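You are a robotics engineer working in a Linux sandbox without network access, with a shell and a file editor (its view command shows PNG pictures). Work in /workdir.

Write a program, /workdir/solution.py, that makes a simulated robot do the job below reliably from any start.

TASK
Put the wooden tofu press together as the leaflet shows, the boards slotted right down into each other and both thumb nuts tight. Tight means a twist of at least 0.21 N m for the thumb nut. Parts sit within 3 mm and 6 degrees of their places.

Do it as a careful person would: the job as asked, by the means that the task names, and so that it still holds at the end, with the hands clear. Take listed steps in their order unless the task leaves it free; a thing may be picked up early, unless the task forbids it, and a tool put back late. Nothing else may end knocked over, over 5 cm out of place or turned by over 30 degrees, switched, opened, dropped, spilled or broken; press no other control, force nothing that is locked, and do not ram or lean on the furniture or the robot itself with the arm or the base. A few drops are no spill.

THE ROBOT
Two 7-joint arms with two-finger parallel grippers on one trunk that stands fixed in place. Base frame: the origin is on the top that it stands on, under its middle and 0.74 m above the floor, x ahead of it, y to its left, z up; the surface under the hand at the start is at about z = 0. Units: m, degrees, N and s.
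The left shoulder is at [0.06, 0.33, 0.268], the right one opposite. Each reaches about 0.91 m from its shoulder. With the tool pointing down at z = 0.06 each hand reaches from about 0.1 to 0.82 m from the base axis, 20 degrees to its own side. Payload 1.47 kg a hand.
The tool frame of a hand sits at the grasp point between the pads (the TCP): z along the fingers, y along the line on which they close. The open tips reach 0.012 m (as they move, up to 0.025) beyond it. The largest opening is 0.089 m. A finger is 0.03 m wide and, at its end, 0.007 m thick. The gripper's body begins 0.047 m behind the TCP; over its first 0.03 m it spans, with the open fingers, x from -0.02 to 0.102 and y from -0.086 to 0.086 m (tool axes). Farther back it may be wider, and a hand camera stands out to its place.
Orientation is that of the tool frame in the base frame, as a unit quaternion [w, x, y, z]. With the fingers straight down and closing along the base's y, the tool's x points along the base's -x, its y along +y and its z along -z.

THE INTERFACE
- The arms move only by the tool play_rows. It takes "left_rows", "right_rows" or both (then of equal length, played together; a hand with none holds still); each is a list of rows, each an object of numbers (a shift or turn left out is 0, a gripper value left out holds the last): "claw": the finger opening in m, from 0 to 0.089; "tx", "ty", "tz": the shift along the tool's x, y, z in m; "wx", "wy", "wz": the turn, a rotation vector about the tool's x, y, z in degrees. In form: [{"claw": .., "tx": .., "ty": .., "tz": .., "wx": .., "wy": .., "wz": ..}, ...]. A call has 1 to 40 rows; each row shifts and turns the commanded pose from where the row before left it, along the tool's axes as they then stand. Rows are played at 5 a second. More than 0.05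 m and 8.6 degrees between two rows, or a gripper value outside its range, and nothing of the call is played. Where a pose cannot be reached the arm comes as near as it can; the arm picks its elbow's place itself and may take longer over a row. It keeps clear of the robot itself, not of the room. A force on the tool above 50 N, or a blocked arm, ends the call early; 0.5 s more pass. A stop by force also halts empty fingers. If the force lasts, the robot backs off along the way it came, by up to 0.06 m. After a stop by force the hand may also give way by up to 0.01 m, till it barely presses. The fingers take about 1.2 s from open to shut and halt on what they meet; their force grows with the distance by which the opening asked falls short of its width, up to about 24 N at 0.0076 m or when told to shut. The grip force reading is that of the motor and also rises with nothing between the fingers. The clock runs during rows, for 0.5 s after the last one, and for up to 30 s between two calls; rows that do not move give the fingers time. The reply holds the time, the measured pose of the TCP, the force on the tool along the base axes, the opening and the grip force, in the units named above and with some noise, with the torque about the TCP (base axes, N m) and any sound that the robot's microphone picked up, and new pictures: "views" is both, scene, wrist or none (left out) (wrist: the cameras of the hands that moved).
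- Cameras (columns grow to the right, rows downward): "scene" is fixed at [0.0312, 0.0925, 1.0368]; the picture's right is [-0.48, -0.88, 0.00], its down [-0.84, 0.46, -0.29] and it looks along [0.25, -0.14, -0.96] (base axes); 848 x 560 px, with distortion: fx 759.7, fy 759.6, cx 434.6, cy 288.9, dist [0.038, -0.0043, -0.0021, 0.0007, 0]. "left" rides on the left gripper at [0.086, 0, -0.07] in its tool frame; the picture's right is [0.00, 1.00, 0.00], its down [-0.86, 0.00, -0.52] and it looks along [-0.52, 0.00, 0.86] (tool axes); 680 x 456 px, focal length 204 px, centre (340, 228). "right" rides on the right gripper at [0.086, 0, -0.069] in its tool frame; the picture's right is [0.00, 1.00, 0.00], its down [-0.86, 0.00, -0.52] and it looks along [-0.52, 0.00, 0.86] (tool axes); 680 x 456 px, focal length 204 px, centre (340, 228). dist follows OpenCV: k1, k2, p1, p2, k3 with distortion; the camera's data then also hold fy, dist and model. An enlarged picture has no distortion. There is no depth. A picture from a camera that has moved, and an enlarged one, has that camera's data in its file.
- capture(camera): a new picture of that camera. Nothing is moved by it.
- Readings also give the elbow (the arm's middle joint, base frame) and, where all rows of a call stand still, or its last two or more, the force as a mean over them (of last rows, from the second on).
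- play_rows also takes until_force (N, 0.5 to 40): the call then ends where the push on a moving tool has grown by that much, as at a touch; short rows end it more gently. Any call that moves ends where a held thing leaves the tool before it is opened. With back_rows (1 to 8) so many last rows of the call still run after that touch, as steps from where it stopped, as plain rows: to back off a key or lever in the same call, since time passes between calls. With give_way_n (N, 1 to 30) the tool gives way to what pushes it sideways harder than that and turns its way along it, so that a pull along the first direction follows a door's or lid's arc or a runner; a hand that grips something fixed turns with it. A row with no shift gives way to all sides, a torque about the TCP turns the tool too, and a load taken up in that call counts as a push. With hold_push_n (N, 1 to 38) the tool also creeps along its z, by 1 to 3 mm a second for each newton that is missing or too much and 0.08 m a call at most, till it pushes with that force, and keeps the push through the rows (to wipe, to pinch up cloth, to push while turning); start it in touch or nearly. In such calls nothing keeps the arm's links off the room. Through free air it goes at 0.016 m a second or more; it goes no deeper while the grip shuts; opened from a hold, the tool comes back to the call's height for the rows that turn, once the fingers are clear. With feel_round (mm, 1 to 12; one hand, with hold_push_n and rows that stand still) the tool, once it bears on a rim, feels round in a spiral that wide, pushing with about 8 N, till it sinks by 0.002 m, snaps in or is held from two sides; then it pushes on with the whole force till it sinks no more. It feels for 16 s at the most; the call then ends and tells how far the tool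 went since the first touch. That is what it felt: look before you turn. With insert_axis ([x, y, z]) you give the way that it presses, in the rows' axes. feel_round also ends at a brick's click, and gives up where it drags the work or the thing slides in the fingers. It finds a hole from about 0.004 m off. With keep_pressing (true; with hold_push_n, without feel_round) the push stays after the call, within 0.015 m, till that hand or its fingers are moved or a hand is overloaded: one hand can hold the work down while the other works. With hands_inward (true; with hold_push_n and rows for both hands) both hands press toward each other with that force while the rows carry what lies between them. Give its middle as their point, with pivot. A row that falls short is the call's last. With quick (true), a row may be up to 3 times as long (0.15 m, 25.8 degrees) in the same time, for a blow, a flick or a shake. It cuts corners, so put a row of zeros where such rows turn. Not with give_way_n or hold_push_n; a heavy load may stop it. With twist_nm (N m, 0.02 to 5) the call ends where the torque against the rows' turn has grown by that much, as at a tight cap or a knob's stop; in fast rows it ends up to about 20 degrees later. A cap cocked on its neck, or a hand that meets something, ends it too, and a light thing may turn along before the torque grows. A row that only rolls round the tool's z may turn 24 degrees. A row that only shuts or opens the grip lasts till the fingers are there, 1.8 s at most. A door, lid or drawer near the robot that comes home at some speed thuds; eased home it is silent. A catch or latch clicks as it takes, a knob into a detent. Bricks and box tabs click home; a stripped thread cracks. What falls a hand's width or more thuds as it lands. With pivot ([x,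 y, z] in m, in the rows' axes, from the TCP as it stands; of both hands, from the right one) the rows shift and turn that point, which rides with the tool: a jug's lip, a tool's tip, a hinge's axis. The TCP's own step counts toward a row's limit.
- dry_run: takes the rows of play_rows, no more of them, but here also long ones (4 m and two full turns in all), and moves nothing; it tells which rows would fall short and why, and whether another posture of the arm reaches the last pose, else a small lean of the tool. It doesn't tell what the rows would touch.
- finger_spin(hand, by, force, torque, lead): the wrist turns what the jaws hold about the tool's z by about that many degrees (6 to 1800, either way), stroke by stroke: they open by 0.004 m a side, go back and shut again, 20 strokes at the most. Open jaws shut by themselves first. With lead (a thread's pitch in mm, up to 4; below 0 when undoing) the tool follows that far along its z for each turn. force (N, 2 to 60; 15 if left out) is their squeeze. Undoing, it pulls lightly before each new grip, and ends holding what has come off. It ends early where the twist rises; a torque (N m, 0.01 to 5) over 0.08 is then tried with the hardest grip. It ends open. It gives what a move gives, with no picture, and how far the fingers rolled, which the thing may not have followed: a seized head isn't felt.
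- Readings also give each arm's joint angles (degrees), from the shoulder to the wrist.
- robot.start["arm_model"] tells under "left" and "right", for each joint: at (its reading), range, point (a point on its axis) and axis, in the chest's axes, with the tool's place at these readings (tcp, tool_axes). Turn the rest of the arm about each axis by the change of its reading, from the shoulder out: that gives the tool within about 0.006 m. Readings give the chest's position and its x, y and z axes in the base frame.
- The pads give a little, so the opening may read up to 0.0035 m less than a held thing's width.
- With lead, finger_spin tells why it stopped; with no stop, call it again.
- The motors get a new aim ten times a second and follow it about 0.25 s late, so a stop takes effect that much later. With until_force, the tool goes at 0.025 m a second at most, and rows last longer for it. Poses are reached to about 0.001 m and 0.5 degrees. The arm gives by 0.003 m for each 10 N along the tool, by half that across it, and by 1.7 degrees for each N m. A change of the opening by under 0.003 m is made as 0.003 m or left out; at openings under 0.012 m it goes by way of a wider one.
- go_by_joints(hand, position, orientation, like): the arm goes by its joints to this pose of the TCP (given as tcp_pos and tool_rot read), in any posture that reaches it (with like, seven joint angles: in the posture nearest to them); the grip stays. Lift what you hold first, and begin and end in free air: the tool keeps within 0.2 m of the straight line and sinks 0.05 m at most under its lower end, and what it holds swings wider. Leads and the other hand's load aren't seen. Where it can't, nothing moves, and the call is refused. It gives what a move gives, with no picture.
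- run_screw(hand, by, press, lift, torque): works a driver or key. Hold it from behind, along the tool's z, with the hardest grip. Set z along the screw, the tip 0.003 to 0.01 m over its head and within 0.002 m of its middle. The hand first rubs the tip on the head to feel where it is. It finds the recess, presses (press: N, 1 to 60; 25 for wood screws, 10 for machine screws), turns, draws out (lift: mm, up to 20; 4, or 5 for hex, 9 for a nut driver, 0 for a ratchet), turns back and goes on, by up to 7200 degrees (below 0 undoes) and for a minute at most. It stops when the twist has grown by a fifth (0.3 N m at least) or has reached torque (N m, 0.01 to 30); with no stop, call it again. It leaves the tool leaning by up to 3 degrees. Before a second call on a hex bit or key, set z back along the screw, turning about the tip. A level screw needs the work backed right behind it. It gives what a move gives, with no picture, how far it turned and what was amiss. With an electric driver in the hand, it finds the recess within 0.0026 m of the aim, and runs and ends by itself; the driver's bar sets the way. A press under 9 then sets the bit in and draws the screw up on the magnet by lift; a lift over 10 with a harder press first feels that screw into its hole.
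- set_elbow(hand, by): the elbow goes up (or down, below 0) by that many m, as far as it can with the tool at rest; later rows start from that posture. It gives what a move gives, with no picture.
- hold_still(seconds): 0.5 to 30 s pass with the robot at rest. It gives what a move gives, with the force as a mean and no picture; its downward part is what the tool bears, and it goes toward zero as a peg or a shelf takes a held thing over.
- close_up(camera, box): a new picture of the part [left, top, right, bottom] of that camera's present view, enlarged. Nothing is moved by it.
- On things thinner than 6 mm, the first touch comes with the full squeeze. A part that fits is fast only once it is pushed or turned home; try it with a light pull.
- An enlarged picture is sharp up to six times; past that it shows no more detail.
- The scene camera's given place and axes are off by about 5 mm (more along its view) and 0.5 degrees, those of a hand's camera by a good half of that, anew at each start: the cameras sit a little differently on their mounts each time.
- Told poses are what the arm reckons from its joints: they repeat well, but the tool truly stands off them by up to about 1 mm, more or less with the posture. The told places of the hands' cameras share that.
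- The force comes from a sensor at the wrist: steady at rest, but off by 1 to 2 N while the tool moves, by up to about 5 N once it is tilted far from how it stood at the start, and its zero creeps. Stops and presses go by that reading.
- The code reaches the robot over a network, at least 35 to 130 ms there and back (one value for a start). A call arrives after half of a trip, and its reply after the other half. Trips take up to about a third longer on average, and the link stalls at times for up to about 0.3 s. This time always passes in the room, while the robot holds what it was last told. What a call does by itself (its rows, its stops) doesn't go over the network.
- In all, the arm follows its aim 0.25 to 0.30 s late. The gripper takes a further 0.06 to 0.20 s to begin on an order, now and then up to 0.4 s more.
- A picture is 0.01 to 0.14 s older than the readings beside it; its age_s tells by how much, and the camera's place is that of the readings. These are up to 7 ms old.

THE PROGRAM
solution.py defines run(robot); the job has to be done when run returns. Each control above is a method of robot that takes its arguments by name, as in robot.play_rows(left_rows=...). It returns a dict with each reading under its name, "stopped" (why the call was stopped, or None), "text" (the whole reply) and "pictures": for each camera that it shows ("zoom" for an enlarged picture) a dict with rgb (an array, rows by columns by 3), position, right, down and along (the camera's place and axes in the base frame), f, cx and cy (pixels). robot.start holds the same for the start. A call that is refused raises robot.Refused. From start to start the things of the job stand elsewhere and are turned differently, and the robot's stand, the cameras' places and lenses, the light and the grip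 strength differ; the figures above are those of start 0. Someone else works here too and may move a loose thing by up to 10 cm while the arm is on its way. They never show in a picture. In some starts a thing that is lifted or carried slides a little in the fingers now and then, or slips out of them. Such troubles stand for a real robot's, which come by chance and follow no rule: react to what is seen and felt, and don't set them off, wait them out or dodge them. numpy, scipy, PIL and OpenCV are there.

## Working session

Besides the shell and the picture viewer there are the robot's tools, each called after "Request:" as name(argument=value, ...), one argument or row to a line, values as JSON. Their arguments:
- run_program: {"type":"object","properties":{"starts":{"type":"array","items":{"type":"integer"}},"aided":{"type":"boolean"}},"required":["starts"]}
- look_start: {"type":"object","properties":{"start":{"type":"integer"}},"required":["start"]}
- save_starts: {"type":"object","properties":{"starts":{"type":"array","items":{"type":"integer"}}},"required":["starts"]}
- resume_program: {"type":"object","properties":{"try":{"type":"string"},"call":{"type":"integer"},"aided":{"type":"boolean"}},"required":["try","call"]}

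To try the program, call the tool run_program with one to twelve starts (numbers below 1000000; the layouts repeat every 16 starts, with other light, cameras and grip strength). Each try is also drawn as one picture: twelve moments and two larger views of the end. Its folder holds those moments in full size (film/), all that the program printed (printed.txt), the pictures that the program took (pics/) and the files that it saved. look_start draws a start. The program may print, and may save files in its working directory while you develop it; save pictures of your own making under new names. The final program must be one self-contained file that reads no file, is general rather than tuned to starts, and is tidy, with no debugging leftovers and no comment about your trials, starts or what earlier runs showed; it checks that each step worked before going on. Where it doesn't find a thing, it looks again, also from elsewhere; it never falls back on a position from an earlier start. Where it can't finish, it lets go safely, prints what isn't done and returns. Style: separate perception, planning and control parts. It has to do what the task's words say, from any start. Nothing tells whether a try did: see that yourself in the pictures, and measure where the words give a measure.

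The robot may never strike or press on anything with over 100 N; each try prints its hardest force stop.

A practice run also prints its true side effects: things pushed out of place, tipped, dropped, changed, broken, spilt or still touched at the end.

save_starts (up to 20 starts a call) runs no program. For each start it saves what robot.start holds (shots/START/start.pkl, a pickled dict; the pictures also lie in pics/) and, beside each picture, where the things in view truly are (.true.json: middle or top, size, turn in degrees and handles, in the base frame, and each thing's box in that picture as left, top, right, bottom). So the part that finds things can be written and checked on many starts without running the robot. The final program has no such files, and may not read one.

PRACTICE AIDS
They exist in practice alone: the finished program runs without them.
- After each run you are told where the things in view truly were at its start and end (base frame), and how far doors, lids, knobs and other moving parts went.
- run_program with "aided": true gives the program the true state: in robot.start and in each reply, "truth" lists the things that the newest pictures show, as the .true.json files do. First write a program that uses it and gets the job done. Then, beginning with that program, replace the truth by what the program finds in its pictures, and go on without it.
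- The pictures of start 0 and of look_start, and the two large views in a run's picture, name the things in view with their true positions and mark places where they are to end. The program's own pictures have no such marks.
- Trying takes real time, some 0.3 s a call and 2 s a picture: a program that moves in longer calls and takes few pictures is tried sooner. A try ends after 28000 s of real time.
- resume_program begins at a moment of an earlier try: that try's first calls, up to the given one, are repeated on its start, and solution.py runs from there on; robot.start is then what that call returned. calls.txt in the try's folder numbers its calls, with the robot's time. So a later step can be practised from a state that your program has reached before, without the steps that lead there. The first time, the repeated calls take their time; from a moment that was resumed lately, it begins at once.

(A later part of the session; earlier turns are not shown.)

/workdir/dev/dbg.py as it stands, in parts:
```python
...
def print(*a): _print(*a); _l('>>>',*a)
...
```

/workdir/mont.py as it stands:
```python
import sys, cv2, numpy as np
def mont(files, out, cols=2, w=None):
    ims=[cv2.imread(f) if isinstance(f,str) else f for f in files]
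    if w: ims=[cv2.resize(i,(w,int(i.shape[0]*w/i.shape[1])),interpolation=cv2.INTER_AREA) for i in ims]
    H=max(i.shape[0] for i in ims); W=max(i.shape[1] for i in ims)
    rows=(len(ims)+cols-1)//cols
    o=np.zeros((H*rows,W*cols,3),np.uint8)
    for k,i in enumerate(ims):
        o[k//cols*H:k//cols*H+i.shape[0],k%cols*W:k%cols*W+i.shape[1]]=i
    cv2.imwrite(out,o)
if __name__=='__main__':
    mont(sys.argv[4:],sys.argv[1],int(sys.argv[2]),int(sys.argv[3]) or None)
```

Request:
run_program(
  starts=[58,59,61,56,57,63],
  aided=true,
)

```text
start 58: the program ran to its end; ended at 1058 s after 615 calls; force stops 0; side effects: none; picture: runs/035_start58/film.png
truly, at the start (base frame, m): tofu press base middle [0.204, 0.132, 0.067], turned -89.0 degrees; drain plate middle [0.171, 0.312, 0.006], turned -104.0 degrees; long side board middle [0.361, -0.032, 0.04], turned 177.0 degrees; short end board middle [0.2, -0.199, 0.035], turned -174.0 degrees; long side board middle [0.359, -0.073, 0.04], turned 177.0 degrees; short end board middle [0.204, -0.241, 0.035], turned -174.0 degrees; wooden plunger middle [0.385, 0.302, 0.029], turned -178.0 degrees; press bar middle [0.359, 0.12, 0.007], turned 96.0 degrees; rubber buffer middle [0.182, 0.435, 0.008], turned 172.0 degrees; rubber buffer middle [0.24, 0.397, 0.008], turned -65.0 degrees; thumb nut middle [0.157, -0.02, 0.009], turned 109.0 degrees; leaflet middle [0.586, 0.059, 0.133], turned -85.0 degrees; iron pot prong middle [0.345, 0.525, 0.044], turned -180.0 degrees; iron pot prong middle [0.345, 0.565, 0.044], turned -180.0 degrees; iron pot prong middle [0.345, 0.605, 0.044], turned -180.0 degrees; iron pot prong middle [0.345, 0.645, 0.044], turned -180.0 degrees
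truly, at the end (base frame, m): tofu press base middle [0.204, 0.132, 0.067], turned -89.0 degrees; drain plate middle [0.204, 0.132, 0.029], turned -89.0 degrees; long side board middle [0.17, 0.132, 0.043], turned -89.0 degrees; short end board middle [0.203, 0.186, 0.048], turned -179.0 degrees; long side board middle [0.238, 0.132, 0.043], turned -89.0 degrees; short end board middle [0.204, 0.078, 0.048], turned -179.0 degrees; wooden plunger middle [0.204, 0.131, 0.064], turned 91.0 degrees; press bar middle [0.204, 0.131, 0.102], turned 91.0 degrees; rubber buffer middle [0.203, 0.219, 0.117], turned 135.0 degrees; rubber buffer middle [0.205, 0.044, 0.117], turned -110.0 degrees; thumb nut middle [0.203, 0.22, 0.134], turned 61.0 degrees; thumb nut middle [0.205, 0.044, 0.134], turned 109.0 degrees
The press is together.

start 59: the program ran to its end; ended at 1002 s after 613 calls; force stops 0; side effects: none; picture: runs/035_start59/film.png
truly, at the start (base frame, m): tofu press base middle [0.262, -0.106, 0.067], turned -88.0 degrees; drain plate middle [0.227, 0.228, 0.006], turned -144.0 degrees; long side board middle [0.349, -0.259, 0.04], turned 178.0 degrees; short end board middle [0.208, -0.412, 0.035], turned -163.0 degrees; long side board middle [0.348, -0.301, 0.04], turned 178.0 degrees; short end board middle [0.22, -0.452, 0.035], turned -163.0 degrees; wooden plunger middle [0.437, 0.204, 0.029], turned -115.0 degrees; press bar middle [0.394, 0.013, 0.007], turned -101.0 degrees; rubber buffer middle [0.176, 0.052, 0.008], turned -35.0 degrees; thumb nut middle [0.018, -0.16, 0.009], turned 33.0 degrees; thumb nut middle [0.173, -0.265, 0.009], turned 114.0 degrees; long board rack middle [0.348, -0.28, 0.01], turned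 -92.0 degrees; leaflet middle [0.609, -0.007, 0.133], turned -89.0 degrees; short board rack middle [0.214, -0.432, 0.01], turned -73.0 degrees; iron pot prong middle [0.345, 0.325, 0.044], turned -180.0 degrees; iron pot prong middle [0.345, 0.365, 0.044], turned -180.0 degrees
truly, at the end (base frame, m): tofu press base middle [0.262, -0.105, 0.067], turned -89.0 degrees; long side board middle [0.229, -0.105, 0.043], turned -89.0 degrees; short end board middle [0.261, -0.051, 0.048], turned 1.0 degrees; long side board middle [0.296, -0.104, 0.043], turned -89.0 degrees; short end board middle [0.264, -0.159, 0.048], turned -179.0 degrees; wooden plunger middle [0.263, -0.106, 0.064], turned -88.0 degrees; press bar middle [0.262, -0.104, 0.102], turned -89.0 degrees; rubber buffer middle [0.26, -0.016, 0.117], turned -14.0 degrees; rubber buffer middle [0.264, -0.193, 0.117], turned 16.0 degrees; thumb nut middle [0.265, -0.193, 0.134], turned 152.0 degrees; thumb nut middle [0.26, -0.017, 0.134], turned -26.0 degrees
Setback: the right hand was stopped on its way.
Setback: the thumb nut is not where it was.
The press is together.

start 61: the program ran to its end; ended at 934 s after 562 calls; force stops 0; side effects: none; picture: runs/035_start61/film.png
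truly, at the start (base frame, m): tofu press base middle [0.214, -0.041, 0.067], turned -94.0 degrees; drain plate middle [-0.042, 0.111, 0.006], turned 148.0 degrees; long side board middle [0.318, -0.206, 0.04], turned 173.0 degrees; short end board middle [0.27, -0.317, 0.035], turned 177.0 degrees; long side board middle [0.313, -0.247, 0.04], turned 173.0 degrees; short end board middle [0.268, -0.359, 0.035], turned 177.0 degrees; wooden plunger middle [0.325, 0.181, 0.029], turned 41.0 degrees; press bar middle [0.351, -0.042, 0.007], turned -114.0 degrees; rubber buffer middle [0.169, 0.108, 0.008], turned -94.0 degrees; rubber buffer middle [0.202, 0.271, 0.008], turned 87.0 degrees; thumb nut middle [0.112, -0.109, 0.009], turned 166.0 degrees; thumb nut middle [0.17, -0.205, 0.009], turned -19.0 degrees; leaflet middle [0.543, -0.026, 0.133], turned -95.0 degrees; long board rack middle [0.315, -0.226, 0.01], turned -97.0 degrees; short board rack middle [0.269, -0.338, 0.01], turned -93.0 degrees; iron pot prong middle [0.295, 0.375, 0.044], turned -180.0 degrees
truly, at the end (base frame, m): tofu press base middle [0.213, -0.038, 0.067], turned -95.0 degrees; drain plate middle [0.214, -0.039, 0.029], turned -95.0 degrees; long side board middle [0.247, -0.041, 0.043], turned 85.0 degrees; short end board middle [0.218, 0.015, 0.048], turned 175.0 degrees; long side board middle [0.179, -0.036, 0.043], turned -95.0 degrees; short end board middle [0.209, -0.093, 0.048], turned 175.0 degrees; wooden plunger middle [0.214, -0.04, 0.064], turned 85.0 degrees; press bar middle [0.213, -0.038, 0.102], turned -94.0 degrees; rubber buffer middle [0.206, -0.126, 0.117], turned -101.0 degrees; rubber buffer middle [0.22, 0.049, 0.117], turned 85.0 degrees; thumb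 nut middle [0.206, -0.126, 0.134], turned -73.0 degrees; thumb nut middle [0.22, 0.049, 0.134], turned -30.0 degrees
The press is together.

start 56: the program ran to its end; ended at 969 s after 582 calls; force stops 0; side effects: none; picture: runs/035_start56/film.png
truly, at the start (base frame, m): tofu press base middle [0.101, 0.163, 0.067], turned 163.0 degrees; drain plate middle [0.203, 0.327, 0.006], turned -117.0 degrees; long side board middle [0.344, -0.039, 0.04], turned 173.0 degrees; short end board middle [0.401, -0.175, 0.035], turned 150.0 degrees; long side board middle [0.338, -0.081, 0.04], turned 173.0 degrees; short end board middle [0.38, -0.211, 0.035], turned 150.0 degrees; wooden plunger middle [0.374, 0.374, 0.029], turned -111.0 degrees; press bar middle [0.351, 0.136, 0.007], turned -109.0 degrees; rubber buffer middle [0.435, 0.165, 0.008], turned -37.0 degrees; rubber buffer middle [0.262, 0.214, 0.008], turned 146.0 degrees; thumb nut middle [0.147, -0.099, 0.009], turned 5.0 degrees; thumb nut middle [0.096, -0.007, 0.009], turned 71.0 degrees; iron pot prong middle [0.345, 0.565, 0.044], turned -180.0 degrees; iron pot prong middle [0.345, 0.525, 0.044], turned -180.0 degrees; iron pot prong middle [0.345, 0.605, 0.044], turned -180.0 degrees; iron pot prong middle [0.345, 0.645, 0.044], turned -180.0 degrees
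truly, at the end (base frame, m): tofu press base middle [0.102, 0.164, 0.067], turned 163.0 degrees; drain plate middle [0.102, 0.165, 0.029], turned 163.0 degrees; long side board middle [0.112, 0.197, 0.043], turned -18.0 degrees; short end board middle [0.154, 0.148, 0.048], turned -108.0 degrees; long side board middle [0.092, 0.132, 0.043], turned -17.0 degrees; short end board middle [0.05, 0.18, 0.048], turned -108.0 degrees; wooden plunger middle [0.103, 0.163, 0.064], turned -18.0 degrees; press bar middle [0.101, 0.164, 0.102], turned -18.0 degrees; rubber buffer middle [0.185, 0.137, 0.117], turned 42.0 degrees; rubber buffer middle [0.018, 0.19, 0.117], turned 86.0 degrees; thumb nut middle [0.186, 0.138, 0.134], turned 137.0 degrees; thumb nut middle [0.018, 0.191, 0.134], turned -134.0 degrees
The press is together.

start 57: the program ran to its end; ended at 523 s after 310 calls; force stops 0; side effects: none; picture: runs/035_start57/film.png
truly, at the start (base frame, m): tofu press base middle [0.269, -0.245, 0.067], turned -91.0 degrees; drain plate middle [0.207, -0.059, 0.006], turned -77.0 degrees; long side board middle [0.354, -0.398, 0.04], turned -176.0 degrees; short end board middle [0.251, -0.552, 0.035], turned 163.0 degrees; long side board middle [0.357, -0.44, 0.04], turned -176.0 degrees; short end board middle [0.239, -0.592, 0.035], turned 163.0 degrees; wooden plunger middle [0.445, 0.029, 0.029], turned 98.0 degrees; press bar middle [0.391, -0.169, 0.007], turned 101.0 degrees; rubber buffer middle [0.438, -0.321, 0.008], turned -79.0 degrees; rubber buffer middle [0.328, -0.008, 0.008], turned -56.0 degrees; thumb nut middle [0.112, -0.252, 0.009], turned 168.0 degrees; long board rack middle [0.356, -0.419, 0.01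], turned -86.0 degrees; leaflet middle [0.58, -0.292, 0.133], turned -95.0 degrees; iron pot prong middle [0.345, 0.175, 0.044], turned -180.0 degrees; short board rack middle [0.245, -0.572, 0.01], turned -107.0 degrees; iron pot prong middle [0.345, 0.215, 0.044], turned -180.0 degrees
truly, at the end (base frame, m): tofu press base middle [0.269, -0.245, 0.067], turned -91.0 degrees; drain plate middle [0.27, -0.245, 0.029], turned -91.0 degrees; long side board middle [0.235, -0.245, 0.043], turned -91.0 degrees; short end board middle [0.268, -0.299, 0.048], turned 179.0 degrees; long side board middle [0.303, -0.246, 0.043], turned 89.0 degrees; short end board middle [0.221, -0.558, 0.065], turned 141.0 degrees; wooden plunger middle [0.445, 0.029, 0.029], turned 98.0 degrees; press bar middle [0.391, -0.169, 0.007], turned 101.0 degrees; rubber buffer middle [0.438, -0.321, 0.008], turned -79.0 degrees; rubber buffer middle [0.328, -0.008, 0.008], turned -56.0 degrees; thumb nut middle [0.112, -0.252, 0.009], turned 168.0 degrees; thumb nut middle [0.116, -0.436, 0.009], turned 103.0 degrees
Setback: the drain plate is not where it was.
Setback: the short board is not between the fingers.
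Setback: no short board is in sight.
Setback: no short board is in sight.
Setback: the short board is not between the fingers.
Setback: no short board is in sight.
Setback: no short board is in sight.
Setback: no short board is in sight.
Not built in: short board, plunger, press bar, buffer, buffer, thumb nut, thumb nut.

start 63: the program ran to its end; ended at 1002 s after 496 calls; force stops 0; side effects: none; picture: runs/035_start63/film.png
truly, at the start (base frame, m): tofu press base middle [0.261, -0.207, 0.067], turned -87.0 degrees; drain plate middle [0.148, 0.08, 0.006], turned -139.0 degrees; long side board middle [0.364, -0.389, 0.04], turned -179.0 degrees; short end board middle [0.411, -0.528, 0.035], turned -163.0 degrees; long side board middle [0.365, -0.431, 0.04], turned -179.0 degrees; short end board middle [0.424, -0.568, 0.035], turned -163.0 degrees; wooden plunger middle [0.405, 0.018, 0.029], turned -121.0 degrees; press bar middle [0.381, -0.236, 0.007], turned -92.0 degrees; rubber buffer middle [0.168, -0.262, 0.008], turned 99.0 degrees; rubber buffer middle [0.457, -0.168, 0.008], turned 167.0 degrees; thumb nut middle [0.12, -0.458, 0.009], turned 143.0 degrees; thumb nut middle [0.252, -0.519, 0.009], turned 64.0 degrees; leaflet middle [0.593, -0.227, 0.133], turned -88.0 degrees; iron pot prong middle [0.345, 0.175, 0.044], turned -180.0 degrees; iron pot prong middle [0.345, 0.215, 0.044], turned -180.0 degrees; short board rack middle [0.417, -0.548, 0.01], turned -73.0 degrees
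truly, at the end (base frame, m): tofu press base middle [0.261, -0.207, 0.067], turned -87.0 degrees; long side board middle [0.227, -0.209, 0.043], turned -86.0 degrees; short end board middle [0.264, -0.261, 0.07], turned 3.0 degrees; long side board middle [0.295, -0.205, 0.043], turned 93.0 degrees; short end board middle [0.257, -0.153, 0.048], turned 3.0 degrees; wooden plunger middle [0.261, -0.208, 0.064], turned -88.0 degrees; press bar middle [0.26, -0.208, 0.102], turned -87.0 degrees; rubber buffer middle [0.167, -0.26, 0.008], turned 103.0 degrees; rubber buffer middle [0.266, -0.294, 0.117], turned -101.0 degrees; thumb nut middle [0.12, -0.458, 0.009], turned 143.0 degrees; thumb nut middle [0.252, -0.519, 0.009], turned 64.0 degrees
Setback: the buffer is not where it was.
Setback: the buffer is not where it was.
Setback: the buffer is not where it was.
Setback: the buffer is not where it was.
Setback: the buffer is not where it was.
Setback: the buffer is not where it was.
Not built in: buffer, thumb nut, thumb nut.
```

```bash
cd /workdir && grep -n "TAKE short" -A48 runs/035_start63/log.txt | cut -c1-170 | head -120; grep -n "TAKE buffer" runs/035_start63/log.txt
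```

```text
82: 134  216.3 == TAKE short board right cost 3.4 [ 408.91 -525.78    9.84] grasp [-55.5   0. ]
83- 139  226.3   see#56 loose s0.86 w0.85 n86 [-0.5   2.26 -0.22  0.    0.   -0.21] ERR [ 0.8 -0.5 -0.4]
84- 142  231.4   see#57 loose s0.99 w0.99 n96 [ 0.04  0.38 -0.19  0.    0.    0.15] ERR [ 0.9 -0.1 -0.6]
85- 144  233.7   gripped 8.1 28.0 [-0.15  0.    0.    0.    0.08  0.  ]
86- 147  237.7   see#58 held0.5 s0.88 w0.85 n84 [ 0.07  0.01  0.05  0.05 -0.02 -0.01] ERR [ 1.1 -0.5 -0.6]
87- 147  237.7   see#59 held6.0 s0.88 w0.32 n85 [-1.81 -0.    1.85  0.04 -1.19 -0.02] ERR [ 2.4 -0.5 -2.4]
88- 147  237.7 -- FIT short board
89- 150  241.7   see#60 base s0.92 w0.88 n444 [-0.14 -0.49 -0.28 -0.02  0.06 -0.04] ERR [-0.3  0.4  0.5]
90- 153  246.2   see#61 held0.5 s0.94 w0.94 n176 [-0.05  0.08  0.15  0.15 -0.07  0.1 ] ERR [ 0.4  0.2 -1. ]
91- 153  246.2   see#62 held6.0 s0.96 w0.20 n185 [-0.93  0.06  0.98  0.16 -1.31  0.11] ERR [ 0.6  0.3 -1.9]
92- 153  246.2   see#63 base s0.93 w0.89 n680 [-0.1   0.14  0.15  0.01  0.09 -0.02] ERR [-0.4  0.5  0.7]
93- 159  256.6   lined 54 [ 0.03 -0.06  0.14  0.09  0.19  0.34]
94- 161  256.6   see#64 held0.5 s1.00 w1.00 n190 [-0.06  0.06  0.19  0.18 -0.08  0.08] ERR [-0.2 -0.5 -1.3]
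95- 161  256.6   see#65 held6.0 s0.96 w0.33 n189 [-1.09 -0.08  1.16  0.18 -1.41  0.03] ERR [ 0.2 -0.5 -2.4]
96- 161  256.6   see#66 base s0.89 w0.82 n620 [ 0.02 -0.01 -0.22  0.    0.08  0.  ] ERR [-0.4  0.5  0.5]
97- 163  260.3   lined 54 [ 0.09  0.07  0.47 -0.18 -0.28 -0.09]
98- 166  264.5   see#67 held0.5 s0.98 w0.98 n186 [-0.01  0.07  0.12  0.18 -0.05  0.07] ERR [ 0.3  0.6 -0.7]
99- 166  264.5   see#68 held6.0 s0.96 w0.32 n183 [-0.43 -0.08  0.4   0.13 -0.34 -0.  ] ERR [ 0.6  0.5 -1.2]
100- 166  264.5   see#69 base s0.89 w0.85 n536 [ 0.33  0.23  0.07  0.02  0.06 -0.01] ERR [-0.1  0.7  0.5]
101- 166  264.5   lowered 29: [-0.06 -0.37 28.71 -0.16 -0.2  -0.13] F [-0.2  0.   0.7] op 8.1
102- 166  264.5   lined 29 [-0.06 -0.37 -0.29 -0.16 -0.2  -0.13]
103- 167  270.2   stop right row 23:  F [-0.3  0.3  1.7] op 8.1 z 69.3
104- 169  270.2   see#70 held0.5 s1.00 w1.00 n154 [ 0.    0.21  0.15  0.03 -0.05  0.09] ERR [ 0.1 -0.2 -0.6]
105- 169  270.2   see#71 held6.0 s0.96 w0.30 n146 [-5.61  0.03  0.28 -0.   -0.88  0.05] ERR [ 5.3 -0.2 -1. ]
106- 169  270.2   see#72 base s0.84 w0.76 n407 [-0.07 -0.16  0.14  0.01  0.04 -0.01] ERR [-0.2  0.6  0.7]
107- 169  270.2   lowered -3: [ 0.56 -0.02 -0.3  -0.01 -0.06 -0.13] F [-0.3  0.3  1.7] op 8.1
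108- 173  275.6   see#73 base s0.91 w0.86 n575 [-0.07  0.04 -0.27 -0.01  0.05 -0.01] ERR [-0.2  0.6  0.4]
109- 173  275.6   see#74 seated s0.99 w0.99 n171 [ 0.27 -0.13 -0.08  0.06 -0.07 -0.18] ERR [-0.3 -0.4 -0.7]
110: 174  278.2 == TAKE short board right cost 1.9 [ 421.46 -565.86    9.84] grasp [-55.5   0. ]
111- 179  287.8   see#75 loose s0.97 w0.97 n99 [-0.52  2.13 -0.04  0.    0.   -0.14] ERR [ 1.3 -0.7 -0.2]
112- 182  293.1   see#76 loose s1.00 w1.00 n97 [-0.15  0.37 -0.33  0.    0.    0.11] ERR [ 1.1 -0.3 -0.5]
113- 184  295.4   gripped 8.1 28.1 [-0.77  0.   -0.26  0.    0.1   0.  ]
114- 187  299.2   see#77 held0.5 s0.63 w0.03 n61 [-0.16  0.22  0.01  0.11 -0.    0.12] ERR [ 1.6 -0.3 22.7]
115- 187  299.2   see#78 held6.0 s0.68 w0.67 n70 [ 4.24 -0.3  16.85 -0.05 -4.71 -0.08] ERR [-4.4 -0.9  6.2]
116- 187  299.2 -- FIT short board
117- 190  303.1   see#79 base s0.93 w0.89 n435 [-0.18 -0.23  0.62 -0.04  0.01  0.03] ERR [-0.5  0.4  1. ]
118- 193  307.6   see#80 held0.5 s0.51 w0.50 n104 [-0.04  0.11  0.09 -0.12 -0.02  0.05] ERR [-5.2 -0.2  6.8]
119- 193  307.6   see#81 held6.0 s0.99 w0.99 n202 [-6.84  0.48  7.15  0.08 -2.48  0.28] ERR [-0.2  0.3 -0.8]
120- 193  307.6   see#82 base s0.93 w0.90 n751 [-0.    0.11  0.14 -0.06  0.01  0.05] ERR [-0.5  0.6  1.2]
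121- 197  314.6   lined 54 [-0.44  0.07  0.69  0.08  0.29  0.08]
122- 199  314.6   see#83 held0.5 s1.00 w1.00 n204 [-0.01 -0.03  0.08  0.09 -0.04  0.02] ERR [ 0.1  0.4 -1.4]
123- 199  314.6   see#84 held6.0 s1.00 w1.00 n204 [-0.33 -0.03  0.26  0.1  -0.78  0.04] ERR [ 0.1  0.4 -1.6]
124- 199  314.6   see#85 base s0.92 w0.89 n733 [ 0.13  0.   -0.13 -0.04  0.02 -0.01] ERR [-0.3  0.5  1. ]
125- 199  314.6   lined 54 [-0.3  -0.08  0.59 -0.01  0.11  0.07]
126- 202  319.5   see#86 held0.5 s1.00 w0.94 n203 [ 0.02 -0.13  0.18  0.15 -0.05  0.01] ERR [-0.6 -0.6 -2.1]
127- 202  319.5   see#87 held6.0 s0.97 w0.62 n182 [ 0.16 -0.06  0.81  0.06 -0.15  0.02] ERR [-0.9 -0.6 -2.7]
128- 202  319.5   see#88 base s0.92 w0.86 n550 [-0.25  0.05 -0.22 -0.06  0.03  0.  ] ERR [-0.6  0.6  0.8]
129- 202  319.5   lowered 29: [ 0.1   0.06 29.13 -0.06  0.1   0.08] F [0.  0.1 0.7] op 8.1
130- 202  319.5   lined 29 [ 0.1   0.06  0.13 -0.06  0.1   0.08]
131- 203  324.8   stop right row 22:  F [-0.2 -0.2  1.6] op 8.1 z 87.9
132- 205  324.8   see#89 held0.5 s1.00 w1.00 n168 [-0.03 -0.01 -0.    0.   -0.    0.01] ERR [ 0.2 -0.6 -1.6]
133- 205  324.8   see#90 held6.0 s1.00 w1.00 n168 [-0.16 -0.01 -0.16 -0.   -0.18  0.02] ERR [ 0.2 -0.7 -1.7]
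134- 205  324.8   see#91 base s0.89 w0.85 n450 [ 0.19 -0.05 -0.07 -0.06  0.01 -0.01] ERR [-0.4  0.6  0.7]
135- 205  324.8   lowered -3: [ 0.8  -0.07  1.6   0.08  0.18  0.08] F [-0.2 -0.2  1.6] op 8.1
136- 209  330.3   see#92 base s0.93 w0.90 n710 [-0.31 -0.06  0.24 -0.07 -0.01  0.03] ERR [-0.7  0.5  1. ]
137- 209  330.3   see#93 seated s1.00 w1.00 n180 [ 0.39 -0.   -0.89 -0.02  0.12  0.07] ERR [-0.2 -0.8 -0.9]
138- 213  338.3 == TAKE plunger left cost 0.2 [404.25  20.67  -0.05] grasp [0. 0.]
139- 218  348.9   see#94 loose s0.88 w0.84 n217 [-1.4  -2.45 -0.68  0.    0.    0.07] ERR [ 0.5 -0.4 -1.1]
140- 221  354.0   see#95 loose s0.86 w0.76 n177 [ 0.05 -0.22  0.53  0.    0.   -0.06] ERR [ 0.6 -0.6 -0.6]
141- 223  356.3   gripped 21.8 28.2 [-0.13  0.    0.75  0.   -0.03  0.  ]
142- 226  360.3   see#96 held0.5 s0.89 w0.84 n148 [-0.25  0.25 -0.1  -0.26 -0.08 -0.07] ERR [ 0.5  0.1 -1.1]
143- 226  360.3   see#97 held6.0 s0.86 w0.80 n145 [-0.39  0.23 -0.41 -0.18 -0.94 -0.04] ERR [ 0.2  0.1 -0.8]
144- 226  360.3 -- FIT plunger
145- 229  363.6   see#98 base s0.96 w0.95 n207 [0.34 0.46 0.52 0.03 0.01 0.33] ERR [-0.4  0.9  1.5]
146- 232  368.2   see#99 held0.5 s0.60 w0.48 n207 [ 1.34 -0.87  0.1   0.25 -0.11 -0.11] ERR [-0.4 -0.9  3.8]
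147- 232  368.2   see#100 held6.0 s0.86 w0.79 n291 [-0.12 -0.09  4.8   0.07 -0.92 -0.03] ERR [ 0.9 -0.1 -0.8]
148- 232  368.2   see#101 base s0.86 w0.75 n326 [ 0.59 -0.4  -0.31  0.06 -0.   -0.05] ERR [0.2 0.4 1.2]
149- 234  372.0   lined 42 [0.04 0.22 0.   0.39 0.16 0.05]
150- 236  372.0   see#102 held0.5 s0.91 w0.87 n310 [ 0.06  0.06 -0.08 -0.    0.08 -0.03] ERR [ 0.2 -0.5 -0.1]
151- 236  372.0   see#103 held6.0 s0.91 w0.87 n311 [ 0.08  0.06 -0.09 -0.    0.11 -0.03] ERR [ 0.2 -0.5 -0.1]
152- 236  372.0   see#104 base s0.82 w0.69 n330 [ 0.01  0.05 -0.06  0.06 -0.01 -0.04] ERR [0.2 0.5 1.1]
153- 236  372.0   lined 42 [-0.05  0.11  0.15  0.29  0.25  0.17]
154- 239  379.5   see#105 held0.5 s0.89 w0.61 n152 [-0.44 -0.11  0.07  0.04 -0.05 -0.01] ERR [ 1.1  0.1 -0.4]
155- 239  379.5   see#106 held6.0 s0.98 w0.98 n171 [-2.08 -0.25 -1.34  0.11 -2.36  0.03] ERR [1.7 0.  1. ]
156- 239  379.5   see#107 base s0.79 w0.64 n211 [-0.4  -0.   -0.04  0.01  0.    0.08] ERR [-0.2  0.5  1.1]
157- 239  379.5   lowered -3: [ 1.07 -0.36  1.4   0.06 -2.54  0.09] F [-1.3  1.1  5.6] op 21.8
158- 243  384.5   see#108 base s0.86 w0.85 n396 [-0.01 -0.03  0.15  0.06  0.01 -0.01] ERR [-0.2  0.4  1.2]
183: 280  441.7 == TAKE buffer right cost 0.3 [ 455.86 -165.39    0.02] grasp [0. 0.]
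208: 323  547.2 == TAKE buffer left cost 0.5 [ 167.98 -221.52    0.34] grasp [0. 0.]
215: 353  626.5 == TAKE buffer left cost 0.3 [ 166.57 -192.82    0.21] grasp [0. 0.]
222: 388  716.9 == TAKE buffer left cost 0.5 [ 133.91 -198.41   -0.03] grasp [0. 0.]
229: 424  809.7 == TAKE buffer left cost 0.3 [ 112.28 -165.67    0.07] grasp [0. 0.]
236: 454  894.1 == TAKE buffer left cost 0.3 [ 111.44 -166.54    0.23] grasp [0. 0.]
243: 488  982.1 == TAKE buffer left cost 0.3 [ 112.83 -165.06    0.17] grasp [0. 0.]
```

```bash
cd /workdir && python3 -c "
import pickle,glob
for f in sorted(glob.glob('runs/035_start63/d/*.pkl'))[70:140]:
    d=pickle.load(open(f,'rb')); print(f[-12:-4].split('/')[-1],[t['centre'][2] for t in d['truth'] if t['name']=='short end board'],end=' ')
"; sed -n 159,222p runs/035_start63/log.txt | grep -v "held\|base s" | cut -c1-250
```

```text
071 [0.048, 0.035] 072 [0.048, 0.035] 073 [0.048, 0.035] 074 [0.048, 0.035] 075 [0.048, 0.035] 076 [0.048, 0.035] 077 [0.048, 0.182] 078 [0.048, 0.182] 079 [0.048, 0.199] 080 [0.048, 0.113] 081 [0.048, 0.113] 082 [0.048, 0.113] 083 [0.048, 0.104] 084 [0.048, 0.104] 085 [0.048, 0.104] 086 [0.048, 0.079] 087 [0.048, 0.079] 088 [0.048, 0.079] 089 [0.048, 0.051] 090 [0.048, 0.051] 091 [0.048, 0.051] 092 [0.048, 0.048] 093 [0.048, 0.048] 094 [0.048, 0.048] 095 [0.048, 0.048] 096 [0.048, 0.048] 097 [0.048, 0.048] 098 [0.048, 0.048] 099 [0.048, 0.048] 100 [0.048, 0.048] 101 [0.048, 0.048] 102 [0.048, 0.048] 103 [0.048, 0.048] 104 [0.048, 0.048] 105 [0.048, 0.048] 106 [0.048, 0.048] 107 [0.048, 0.048] 108 [0.048, 0.048] 109 [0.048, 0.048] 110 [0.048, 0.048] 111 [0.048, 0.048] 112 [0.048, 0.048] 113 [0.048, 0.048] 114 [0.048, 0.048] 115 [0.048, 0.048] 116 [0.048, 0.048] 117 [0.048, 0.048] 118 [0.048, 0.048] 119 [0.048, 0.048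] 120 [0.048, 0.048] 121 [0.048, 0.048] 122 [0.048, 0.048] 123 [0.048, 0.048] 124 [0.048, 0.048] 125 [0.048, 0.048] 126 [0.048, 0.048] 127 [0.048, 0.048] 128 [0.048, 0.048] 129 [0.048, 0.048] 130 [0.048, 0.048] 131 [0.048, 0.048] 132 [0.048, 0.048] 133 [0.048, 0.048] 134 [0.048, 0.048] 135 [0.048, 0.048] 136 [0.048, 0.048] 137 [0.048, 0.048] 138 [0.048, 0.048] 139 [0.048, 0.048] 140 [0.048, 0.048]  243  384.5   see#109 seated s0.95 w0.75 n288 [-0.57 -0.26 -0.62  0.05  0.37  0.23] ERR [ 0.4  0.2 -0.8]
 246  391.2 == TAKE press bar right cost 0.3 [ 385.14 -238.33    0.06] grasp [5. 0.]
 251  401.1   see#110 loose s0.97 w0.91 n214 [-2.39 -4.78  0.05  0.    0.   -0.22] ERR [-0.2 -0.6  0.1]
 254  406.4   see#111 loose s0.95 w0.66 n192 [ 0.02  0.33  0.03  0.    0.   -0.08] ERR [-0.2 -0.2  0.1]
 256  408.5   gripped 28.1 27.9 [ 0.31  0.   -0.29  0.    0.49  0.  ]
 259  412.9 -- FIT press bar
 267  422.5   lined 44 [ 0.16  0.28 -0.09 -0.34 -0.17  0.05]
 272  427.7   lined 44 [-0.15 -0.13  0.53  0.07 -0.42 -0.03]
 273  435.1   stop right row 33:  F [-0.1  0.4  1.3] op 28.1 z 126.1
 275  435.1   lowered -3: [-0.57  0.17 -0.19  0.11 -0.02  0.15] F [-0.1  0.4  1.3] op 28.1
 279  440.1   see#125 seated s0.94 w0.93 n344 [ 0.05  0.03 -1.02  0.09 -0.44  0.29] ERR [ 0.4 -0.9 -0.6]
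 280  441.7 == TAKE buffer right cost 0.3 [ 455.86 -165.39    0.02] grasp [0. 0.]
 285  457.0   see#126 loose s0.94 w0.92 n201 [-2.4   1.08  0.07  0.    0.    0.  ] ERR [ 0.3  0.  -0.4]
 288  462.3   see#127 loose s0.95 w0.94 n192 [-0.2   0.13 -0.04  0.    0.    0.  ] ERR [ 0.1  0.2 -0.5]
 290  464.6   gripped 21.5 3.3 [-0.37  0.    0.01  0.    0.04  0.  ]
 293  468.8 -- FIT buffer
 301  479.3   lined 30 [-0.06 -0.26  0.01 -0.26 -0.   -0.13]
 303  479.3   lined 30 [-0.05  0.22 -0.3  -0.18  0.03  0.  ]
 306  484.9   lowered -3: [-0.96  0.28 -0.39 -0.14  0.2   0.  ] F [-0.7  0.7  4.2] op 21.8
 310  489.2   see#141 seated s0.87 w0.84 n241 [-0.77  0.53 -0.4  -0.09 -0.05 -0.  ] ERR [ 0.5  0.2 -0.6]
 311  490.9 == SLIDE buffer right [ 165.93 -259.14    0.02] [ 0. 40.  0.] cost 2.4
 316  526.8   see#142 loose s0.89 w0.87 n173 [ 2.15 -3.28  0.31  0.    0.    0.  ] ERR [ 0.1 -0.4 -0.2]
 318  533.0   stop right row 10:  F [0.  0.5 1.9] op 0.0 z 43.7
 323  547.2 == TAKE buffer left cost 0.5 [ 167.98 -221.52    0.34] grasp [0. 0.]
 328  556.6   see#143 loose s0.00 w0.00 n0 [0.22 0.04 0.   0.   0.   0.  ] ERR [ 0.2 38.5 -0.2]
 328  556.6 >>> Setback: the buffer is not where it was.
 341  563.9 SURVEY#144 True [('base', 259.0, -204.0, 94), ('buffer', 166.0, -257.0, 0), ('thumb n', 250.0, -516.0, 18), ('thumb n', 117.0, -455.0, 8), ('leaflet', 592.0, -225.0, -88), ('long ra', 364.0, -408.0, 1), ('short r', 416.0, -545.0, 17)]
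 341  563.9 == SLIDE buffer right [ 165.62 -257.37    0.02] [ 0. 70.  0.] cost 4.4
 346  604.4   see#145 loose s0.91 w0.89 n176 [ 2.15 -3.35  0.19  0.    0.    0.  ] ERR [-0.2 -0.7 -0.3]
 348  610.7   stop right row 10:  F [-0.3 -0.1  1.7] op 0.0 z 43.7
 353  626.5 == TAKE buffer left cost 0.3 [ 166.57 -192.82    0.21] grasp [0. 0.]
 358  638.3   see#146 loose s0.00 w0.00 n0 [ 0.15 -0.16  0.    0.    0.    0.  ] ERR [-1.3 66.  -0.3]
 358  638.3 >>> Setback: the buffer is not where it was.
 373  647.4 SURVEY#147 True [('base', 258.0, -206.0, 93), ('buffer', 165.0, -257.0, 0), ('thumb n', 249.0, -517.0, 17), ('thumb n', 212.0, 630.0, -1), ('leaflet', 591.0, -226.0, -88), ('long ra', 362.0, -409.0, 1), ('short r', 414.0, -546.0, 17)]
 374  679.3 == SLIDE buffer right [ 164.54 -256.81    0.01] [-35.    60.62   0.  ] cost 2.4
 380  690.8   see#148 loose s0.88 w0.79 n164 [ 3.17 -2.   -0.04  0.    0.    0.  ] ERR [-0.3  0.2 -0.5]
 382  696.8   stop right row 10:  F [-0.5 -0.1  2. ] op 0.0 z 44.2
 388  716.9 == TAKE buffer left cost 0.5 [ 133.91 -198.41   -0.03] grasp [0. 0.]
```

```bash
cd /workdir && grep -n "TAKE short" runs/035_start57/log.txt; tail -n +$(grep -n "TAKE short" runs/035_start57/log.txt | sed -n 2p | cut -d: -f1) runs/035_start57/log.txt | cut -c1-200 | head -40; grep -B8 -A3 ">>>" runs/035_start59/log.txt | cut -c1-200 | head -50
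```

```text
94: 158  276.9 == TAKE short board right cost 3.6 [ 238.04 -593.06    9.95] grasp [-55.5   0. ]
101: 185  306.8 == TAKE short board right cost 2.1 [ 250.41 -552.65    9.96] grasp [-55.5   0. ]
133: 256  435.3 == TAKE short board right cost 1.9 [ 230.52 -604.67    9.95] grasp [-55.5   0. ]
 185  306.8 == TAKE short board right cost 2.1 [ 250.41 -552.65    9.96] grasp [-55.5   0. ]
 191  333.4   see#65 loose s0.91 w0.87 n90 [ 1.07  0.55 -0.    0.    0.   -0.1 ] ERR [ 0.7 -0.2 -0. ]
 194  338.8   see#66 loose s0.99 w0.99 n86 [-0.02 -0.03 -0.02  0.    0.   -0.03] ERR [ 0.7 -0.3 -0.1]
 196  341.1   gripped 8.0 27.9 [-0.44  0.   -0.19  0.    0.02  0.  ]
 199  345.0   see#67 held0.5 s1.00 w1.00 n77 [ 0.06 -0.02 -0.    0.    0.   -0.04] ERR [ 0.4  0.3 -0. ]
 199  345.0   see#68 held6.0 s1.00 w1.00 n77 [ 0.11 -0.02 -0.05  0.    0.04 -0.04] ERR [0.4 0.3 0. ]
 199  345.0 -- FIT short board
 206  356.3   see#69 base s0.90 w0.86 n442 [ 0.05 -0.91  0.95  0.    0.01 -0.05] ERR [ 0.1 -0.4  1. ]
 209  360.9   see#70 held0.5 s0.99 w0.99 n153 [-0.07  0.04  0.13  0.01 -0.05 -0.01] ERR [0.1 0.1 0.2]
 209  360.9   see#71 held6.0 s1.00 w1.00 n158 [-0.64  0.08  0.7   0.   -1.    0.06] ERR [ 0.2  0.2 -0.3]
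 209  360.9   see#72 base s0.93 w0.91 n678 [-0.27 -0.08  0.29  0.02  0.03  0.03] ERR [-0.1 -0.5  1.3]
 215  371.8   lined 54 [ 0.43  0.12 -0.05 -0.24  0.16 -0.27]
 217  371.8   see#73 held0.5 s1.00 w1.00 n154 [-0.07  0.04  0.15  0.01 -0.07 -0.  ] ERR [0.2 0.  0.2]
 217  371.8   see#74 held6.0 s1.00 w1.00 n158 [-0.44  0.01  0.52 -0.   -0.81  0.02] ERR [ 0.3  0.  -0.3]
 217  371.8   see#75 base s0.91 w0.89 n622 [ 0.1  -0.29 -0.18  0.02  0.03 -0.03] ERR [-0.  -0.7  1.1]
 217  371.8   lined 54 [ 0.2  -0.    0.07 -0.21  0.1  -0.2 ]
 220  376.5   see#76 held0.5 s0.99 w0.99 n153 [-0.03  0.02  0.13  0.01 -0.06 -0.01] ERR [ 0.9  0.2 -0. ]
 220  376.5   see#77 held6.0 s1.00 w1.00 n158 [-0.2  -0.01  0.27 -0.   -0.57  0.  ] ERR [ 0.9  0.2 -0.3]
 220  376.5   see#78 base s0.91 w0.88 n543 [-0.12  0.07  0.09  0.03  0.01  0.01] ERR [-0.2 -0.7  1.2]
 220  376.5   lowered 29: [-0.08  0.3  28.79 -0.2   0.12 -0.21] F [-0.1  0.2  0. ] op 8.0
 222  380.3   lined 29 [-0.21  0.02  0.63 -0.24  0.15 -0.25]
 223  385.2   stop right row 22:  F [-0.2  0.1  0.9] op 8.0 z 70.1
 225  385.2   see#79 held0.5 s1.00 w1.00 n152 [-0.04  0.03  0.13  0.01 -0.05 -0.  ] ERR [ 0.6 -0.3  0.2]
 225  385.2   see#80 held6.0 s1.00 w1.00 n154 [-0.57  0.01  0.51  0.   -0.16  0.  ] ERR [ 1.1 -0.3 -0.3]
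 225  385.2   see#81 base s0.92 w0.89 n438 [-0.01  0.18  0.22  0.   -0.    0.03] ERR [-0.2 -0.5  1.4]
 225  385.2   lowered -3: [-0.24 -0.19 -0.19 -0.21  0.16 -0.23] F [-0.2  0.1  0.9] op 8.0
 229  390.8   see#82 base s0.92 w0.88 n584 [ 0.47 -0.05 -0.45  0.01  0.01 -0.07] ERR [ 0.3 -0.5  1. ]
 229  390.8   see#83 seated s1.00 w1.00 n164 [-0.03 -0.2  -0.34  0.13 -0.16 -0.17] ERR [ 0.7  0.  -0.4]
 230  393.5 >>> Setback: no short board is in sight.
 243  399.1 SURVEY#84 True [('base', 268.0, -245.0, 89), ('plunger', 444.0, 27.0, 97), ('press b', 390.0, -169.0, 101), ('buffer', 327.0, -8.0, 0), ('buffer', 436.0, -321.0, 0), ('thumb n', 110.0, -25
 243  399.1 >>> Setback: no short board is in sight.
 255  418.0 SURVEY#85 True [('base', 268.0, -246.0, 89), ('short b', 231.0, -605.0, 162), ('plunger', 445.0, 29.0, 98), ('press b', 390.0, -169.0, 100), ('buffer', 437.0, -322.0, 0), ('buffer', 328.0,
 256  435.3 == TAKE short board right cost 1.9 [ 230.52 -604.67    9.95] grasp [-55.5   0. ]
 262  446.8   see#86 loose s0.70 w0.46 n111 [ -5.55 -14.     0.23   0.     0.     0.34] ERR [10.3  0.2 -5.8]
 265  452.6   see#87 loose s0.56 w0.45 n49 [ 0.   -0.21  0.11  0.    0.   -0.02] ERR [10.3 -0.1 -5.7]
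 267  455.0   gripped 8.0 28.0 [-0.45  0.    0.26  0.   -0.15  0.  ]
 270  459.3   see#88 held0.5 s0.61 w0.00 n47 [ 0.01  0.08 -0.08  0.    0.02  0.06] ERR [10.1  0.4 -4.9]
 270  459.3   see#89 held6.0 s0.99 w0.99 n76 [ 0.55 -0.06 -3.98  0.01  2.61 -0.12] ERR [10.8  0.3 -0.5]
 270  459.3 -- FIT short board
 271  461.1   stop right stopped: the held thing left the tool F [-0.8  0.1  0. ] op 0.0 z 225.2
 263  416.0   see#108 base s0.78 w0.76 n142 [-0.04  0.31  0.   -0.   -0.01  0.05] ERR [-0.3  0.3  1.1]
 263  416.0   lowered -3: [ 0.71 -0.73  0.36 -0.04 -1.74  0.12] F [0.7 0.7 6.2] op 22.0
 267  421.4   see#109 base s0.79 w0.76 n367 [ 0.59 -0.28 -0.06 -0.    0.02 -0.04] ERR [0.4 0.  1. ]
 267  421.4   see#110 seated s0.94 w0.68 n283 [-1.03 -0.65 -0.67 -0.14  0.18  0.13] ERR [ 1.4  0.4 -1.1]
 269  425.7   swing failed left [ 34.  -1.  -2.  81.   0.  95. -12.] [[ 80.  -5. -80.  45.   0. 130.   0.]]
 271  429.3 == TAKE press bar right cost 0.0 [391.57  14.29  -0.08] grasp [0. 0.]
 276  439.8   see#111 loose s0.99 w0.95 n217 [-0.65  2.67 -0.04  0.    0.    0.09] ERR [-1.4  0.  -0.1]
 278  444.8   stop right row 4:  F [0.1 0.1 1.4] op 42.0 z 37.9
 278  444.8 >>> Setback: the right hand was stopped on its way.
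 280  450.6   swing failed right [ 28.  -1.  -6.  81.   0.  95. -17.] [[ 80.  -5. -80.  45.   0. 130.   0.]]
 292  453.9 SURVEY#112 True [('base', 267.0, -101.0, 91), ('press b', 438.0, 42.0, 68), ('buffer', 173.0, 54.0, 0), ('buffer', 83.0, -33.0, 0), ('thumb n', 15.0, -157.0, -12), ('thumb n', 177.0, -260.
 292  453.9 == TAKE press bar right cost 0.0 [438.36  42.    -0.04] grasp [0. 0.]
--
 411  640.1   see#174 base s0.98 w0.97 n241 [ 0.26 -0.04  0.01 -0.   -0.    0.2 ] ERR [0.5 0.2 1.3]
 411  640.1   lowered -3: [ 0.13  0.6   6.3  -0.14  0.07  0.  ] F [ 0.8 -0.6  0.4] op 30.8
 462  754.1   stop left row 3: the torque grew by the amount asked F [ 1.  -1.9  0.2] op 30.8 z 153.1
 486  780.0   SLOW after 24 borne 0.321 rest 0.030 tw 6 14 17 12 16 20 14 25 30 23 26 38 41 | op 12 12 12 12 12 8 8 8 8 8 8 12 12 | Fz 4.6
 490  783.2   see#175 base s0.96 w0.95 n266 [-0.46 -0.46  0.15 -0.   -0.   -0.23] ERR [ 0.  -0.2  1.5]
 490  783.2   see#176 seated s0.80 w0.75 n400 [ 0.18  0.59 -1.39 -0.16  0.07 15.83] ERR [ 0.1  0.4 -0.9]
 491  784.8 == TAKE thumb nut left cost 0.9 [ 176.82 -259.74   -0.01] grasp [0. 0.]
 495  793.6   see#177 loose s0.30 w0.18 n77 [  3.54   5.95   0.11   0.     0.   -16.7 ] ERR [-0.1  0.5 -0.4]
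 495  793.6 >>> Setback: the thumb nut is not where it was.
 508  800.0 SURVEY#178 True [('base', 267.0, -101.0, 91), ('thumb n', 177.0, -260.0, 17), ('leaflet', 607.0, -8.0, -90), ('long ra', 352.0, -275.0, -3), ('short r', 218.0, -428.0, 17)]
 508  800.0 == TAKE thumb nut left cost 1.0 [ 177.36 -259.89   -0.02] grasp [0. 0.]
 514  829.8   see#179 loose s0.73 w0.68 n182 [ 6.26 -2.07 -0.38  0.    0.    6.48] ERR [-0.4 -0.6 -0.9]
--
 536  856.3   see#190 held0.5 s0.74 w0.69 n226 [-0.45  0.09 -0.09 -0.    0.05  0.29] ERR [ 0.1  0.5 -0.2]
 536  856.3   see#191 held6.0 s0.75 w0.70 n228 [ 0.07  0.01 -0.07  0.    0.02 -0.08] ERR [ 0.   0.5 -0.2]
 536  856.3   see#192 base s0.96 w0.90 n131 [-0.16  0.17  0.07 -0.   -0.    0.07] ERR [-0.   0.2  0.5]
 536  856.3   lowered -3: [-0.03  0.37  7.24 -0.12  0.02  0.  ] F [ 0.7 -0.5  0.2] op 30.8
 584  969.7   stop left row 6: the torque grew by the amount asked F [ 1.  -0.7  0.2] op 31.2 z 152.9
 606  993.4   SLOW after 23 borne 0.351 rest 0.021 tw 7 10 13 15 19 18 26 26 24 37 40 40 | op 12 12 12 12 12 8 8 8 8 8 8 8 | Fz 5.0
 610  996.6   see#193 base s0.98 w0.97 n137 [ 0.78  0.08 -0.08 -0.   -0.   -0.13] ERR [0.8 0.2 0.4]
 610  996.6   see#194 seated s0.82 w0.80 n402 [ 0.07  0.33 -0.43 -0.16  0.01 17.45] ERR [ 0.6 -0.3 -1. ]
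 613 1001.5 >>> The press is together.
 613 1001.5 real 599 s
```

```bash
cd /workdir && sed -n 94,100p runs/035_start57/log.txt | cut -c1-200; python3 -c "
import pickle,glob
for f in sorted(glob.glob('runs/035_start57/d/*_survey.pkl')):
    d=pickle.load(open(f,'rb')); print(f[-14:],[(t['centre'],t['yaw'],t['tilt'],t['foot_top_z']) for t in d['truth'] if t['name']=='short end board'])
last=None
for f in sorted(glob.glob('runs/035_start63/d/*.pkl'))[138:]:
    d=pickle.load(open(f,'rb')); print(f[-12:-4].split('/')[-1],[t['centre'][2] for t in d['truth'] if t['name']=='short end board'],end=' ')
"; ls runs/035_start57/d/*survey.jpg; python3 mont.py pics/a.png 2 1600 runs/035_start57/d/086_loose.jpg runs/035_start57/d/087_loose.jpg runs/035_start63/d/142_loose.jpg $(ls runs/035_start57/film/* | tail -1)
```

```text
 158  276.9 == TAKE short board right cost 3.6 [ 238.04 -593.06    9.95] grasp [-55.5   0. ]
 164  289.0   see#62 loose s0.92 w0.87 n91 [ 0.72  1.06 -0.14  0.    0.   -0.04] ERR [ 0.1 -0.2 -0.2]
 167  294.4   see#63 loose s1.00 w1.00 n87 [ 0.37 -0.2  -0.01  0.    0.   -0.04] ERR [ 0.5 -0.4 -0.2]
 169  296.7   gripped 8.0 28.0 [-0.09  0.   -0.52  0.    0.37  0.  ]
 171  299.8   stop right row 6: the held thing left the tool F [-0.3  0.   0. ] op 0.0 z 169.2
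 171  299.8 >>> Setback: the short board is not between the fingers.
 185  306.8 SURVEY#64 True [('base', 268.0, -245.0, 89), ('short b', 250.0, -553.0, 163), ('plunger', 444.0, 27.0, 97), ('press b', 390.0, -169.0, 101), ('buffer', 328.0, -8.0, 0), ('buffer', 437.0, -
001_survey.pkl [([0.251, -0.552, 0.035], 163.0, 0, [0.01, 0.06]), ([0.239, -0.592, 0.035], 163.0, 0, [0.01, 0.06])]
004_survey.pkl [([0.251, -0.552, 0.035], 163.0, 0, [0.01, 0.06]), ([0.239, -0.592, 0.035], 163.0, 0, [0.01, 0.06])]
064_survey.pkl [([0.251, -0.552, 0.035], 163.0, 0, [0.01, 0.06]), ([0.25, -0.596, 0.041], 162.0, 6, [0.01, 0.071])]
084_survey.pkl [([0.268, -0.299, 0.048], 179.0, 0, [0.023, 0.073]), ([0.25, -0.596, 0.041], 162.0, 6, [0.01, 0.071])]
085_survey.pkl [([0.268, -0.299, 0.048], 179.0, 0, [0.023, 0.073]), ([0.25, -0.596, 0.041], 162.0, 6, [0.01, 0.071])]
090_survey.pkl [([0.268, -0.299, 0.048], 179.0, 0, [0.023, 0.073]), ([0.221, -0.558, 0.065], 141.0, 56, [0.01, 0.121])]
091_survey.pkl [([0.268, -0.299, 0.048], 179.0, 0, [0.023, 0.073]), ([0.221, -0.558, 0.065], 141.0, 56, [0.01, 0.121])]
092_survey.pkl [([0.268, -0.299, 0.048], 179.0, 0, [0.023, 0.073]), ([0.221, -0.558, 0.065], 141.0, 56, [0.01, 0.121])]
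139 [0.048, 0.048] 140 [0.048, 0.048] 141 [0.048, 0.048] 142 [0.048, 0.048] 143 [0.048, 0.048] 4_survey [0.048, 0.048] 145 [0.048, 0.048] 146 [0.07, 0.048] 7_survey [0.07, 0.048] 148 [0.07, 0.048] 149 [0.07, 0.048] 0_survey [0.07, 0.048] 151 [0.07, 0.048] 152 [0.07, 0.048] 3_survey [0.07, 0.048] 154 [0.07, 0.048] 155 [0.07, 0.048] 6_survey [0.07, 0.048] 157 [0.07, 0.048] 158 [0.07, 0.048] runs/035_start57/d/001_survey.jpg
runs/035_start57/d/004_survey.jpg
runs/035_start57/d/064_survey.jpg
runs/035_start57/d/084_survey.jpg
runs/035_start57/d/085_survey.jpg
runs/035_start57/d/090_survey.jpg
runs/035_start57/d/091_survey.jpg
runs/035_start57/d/092_survey.jpg
```

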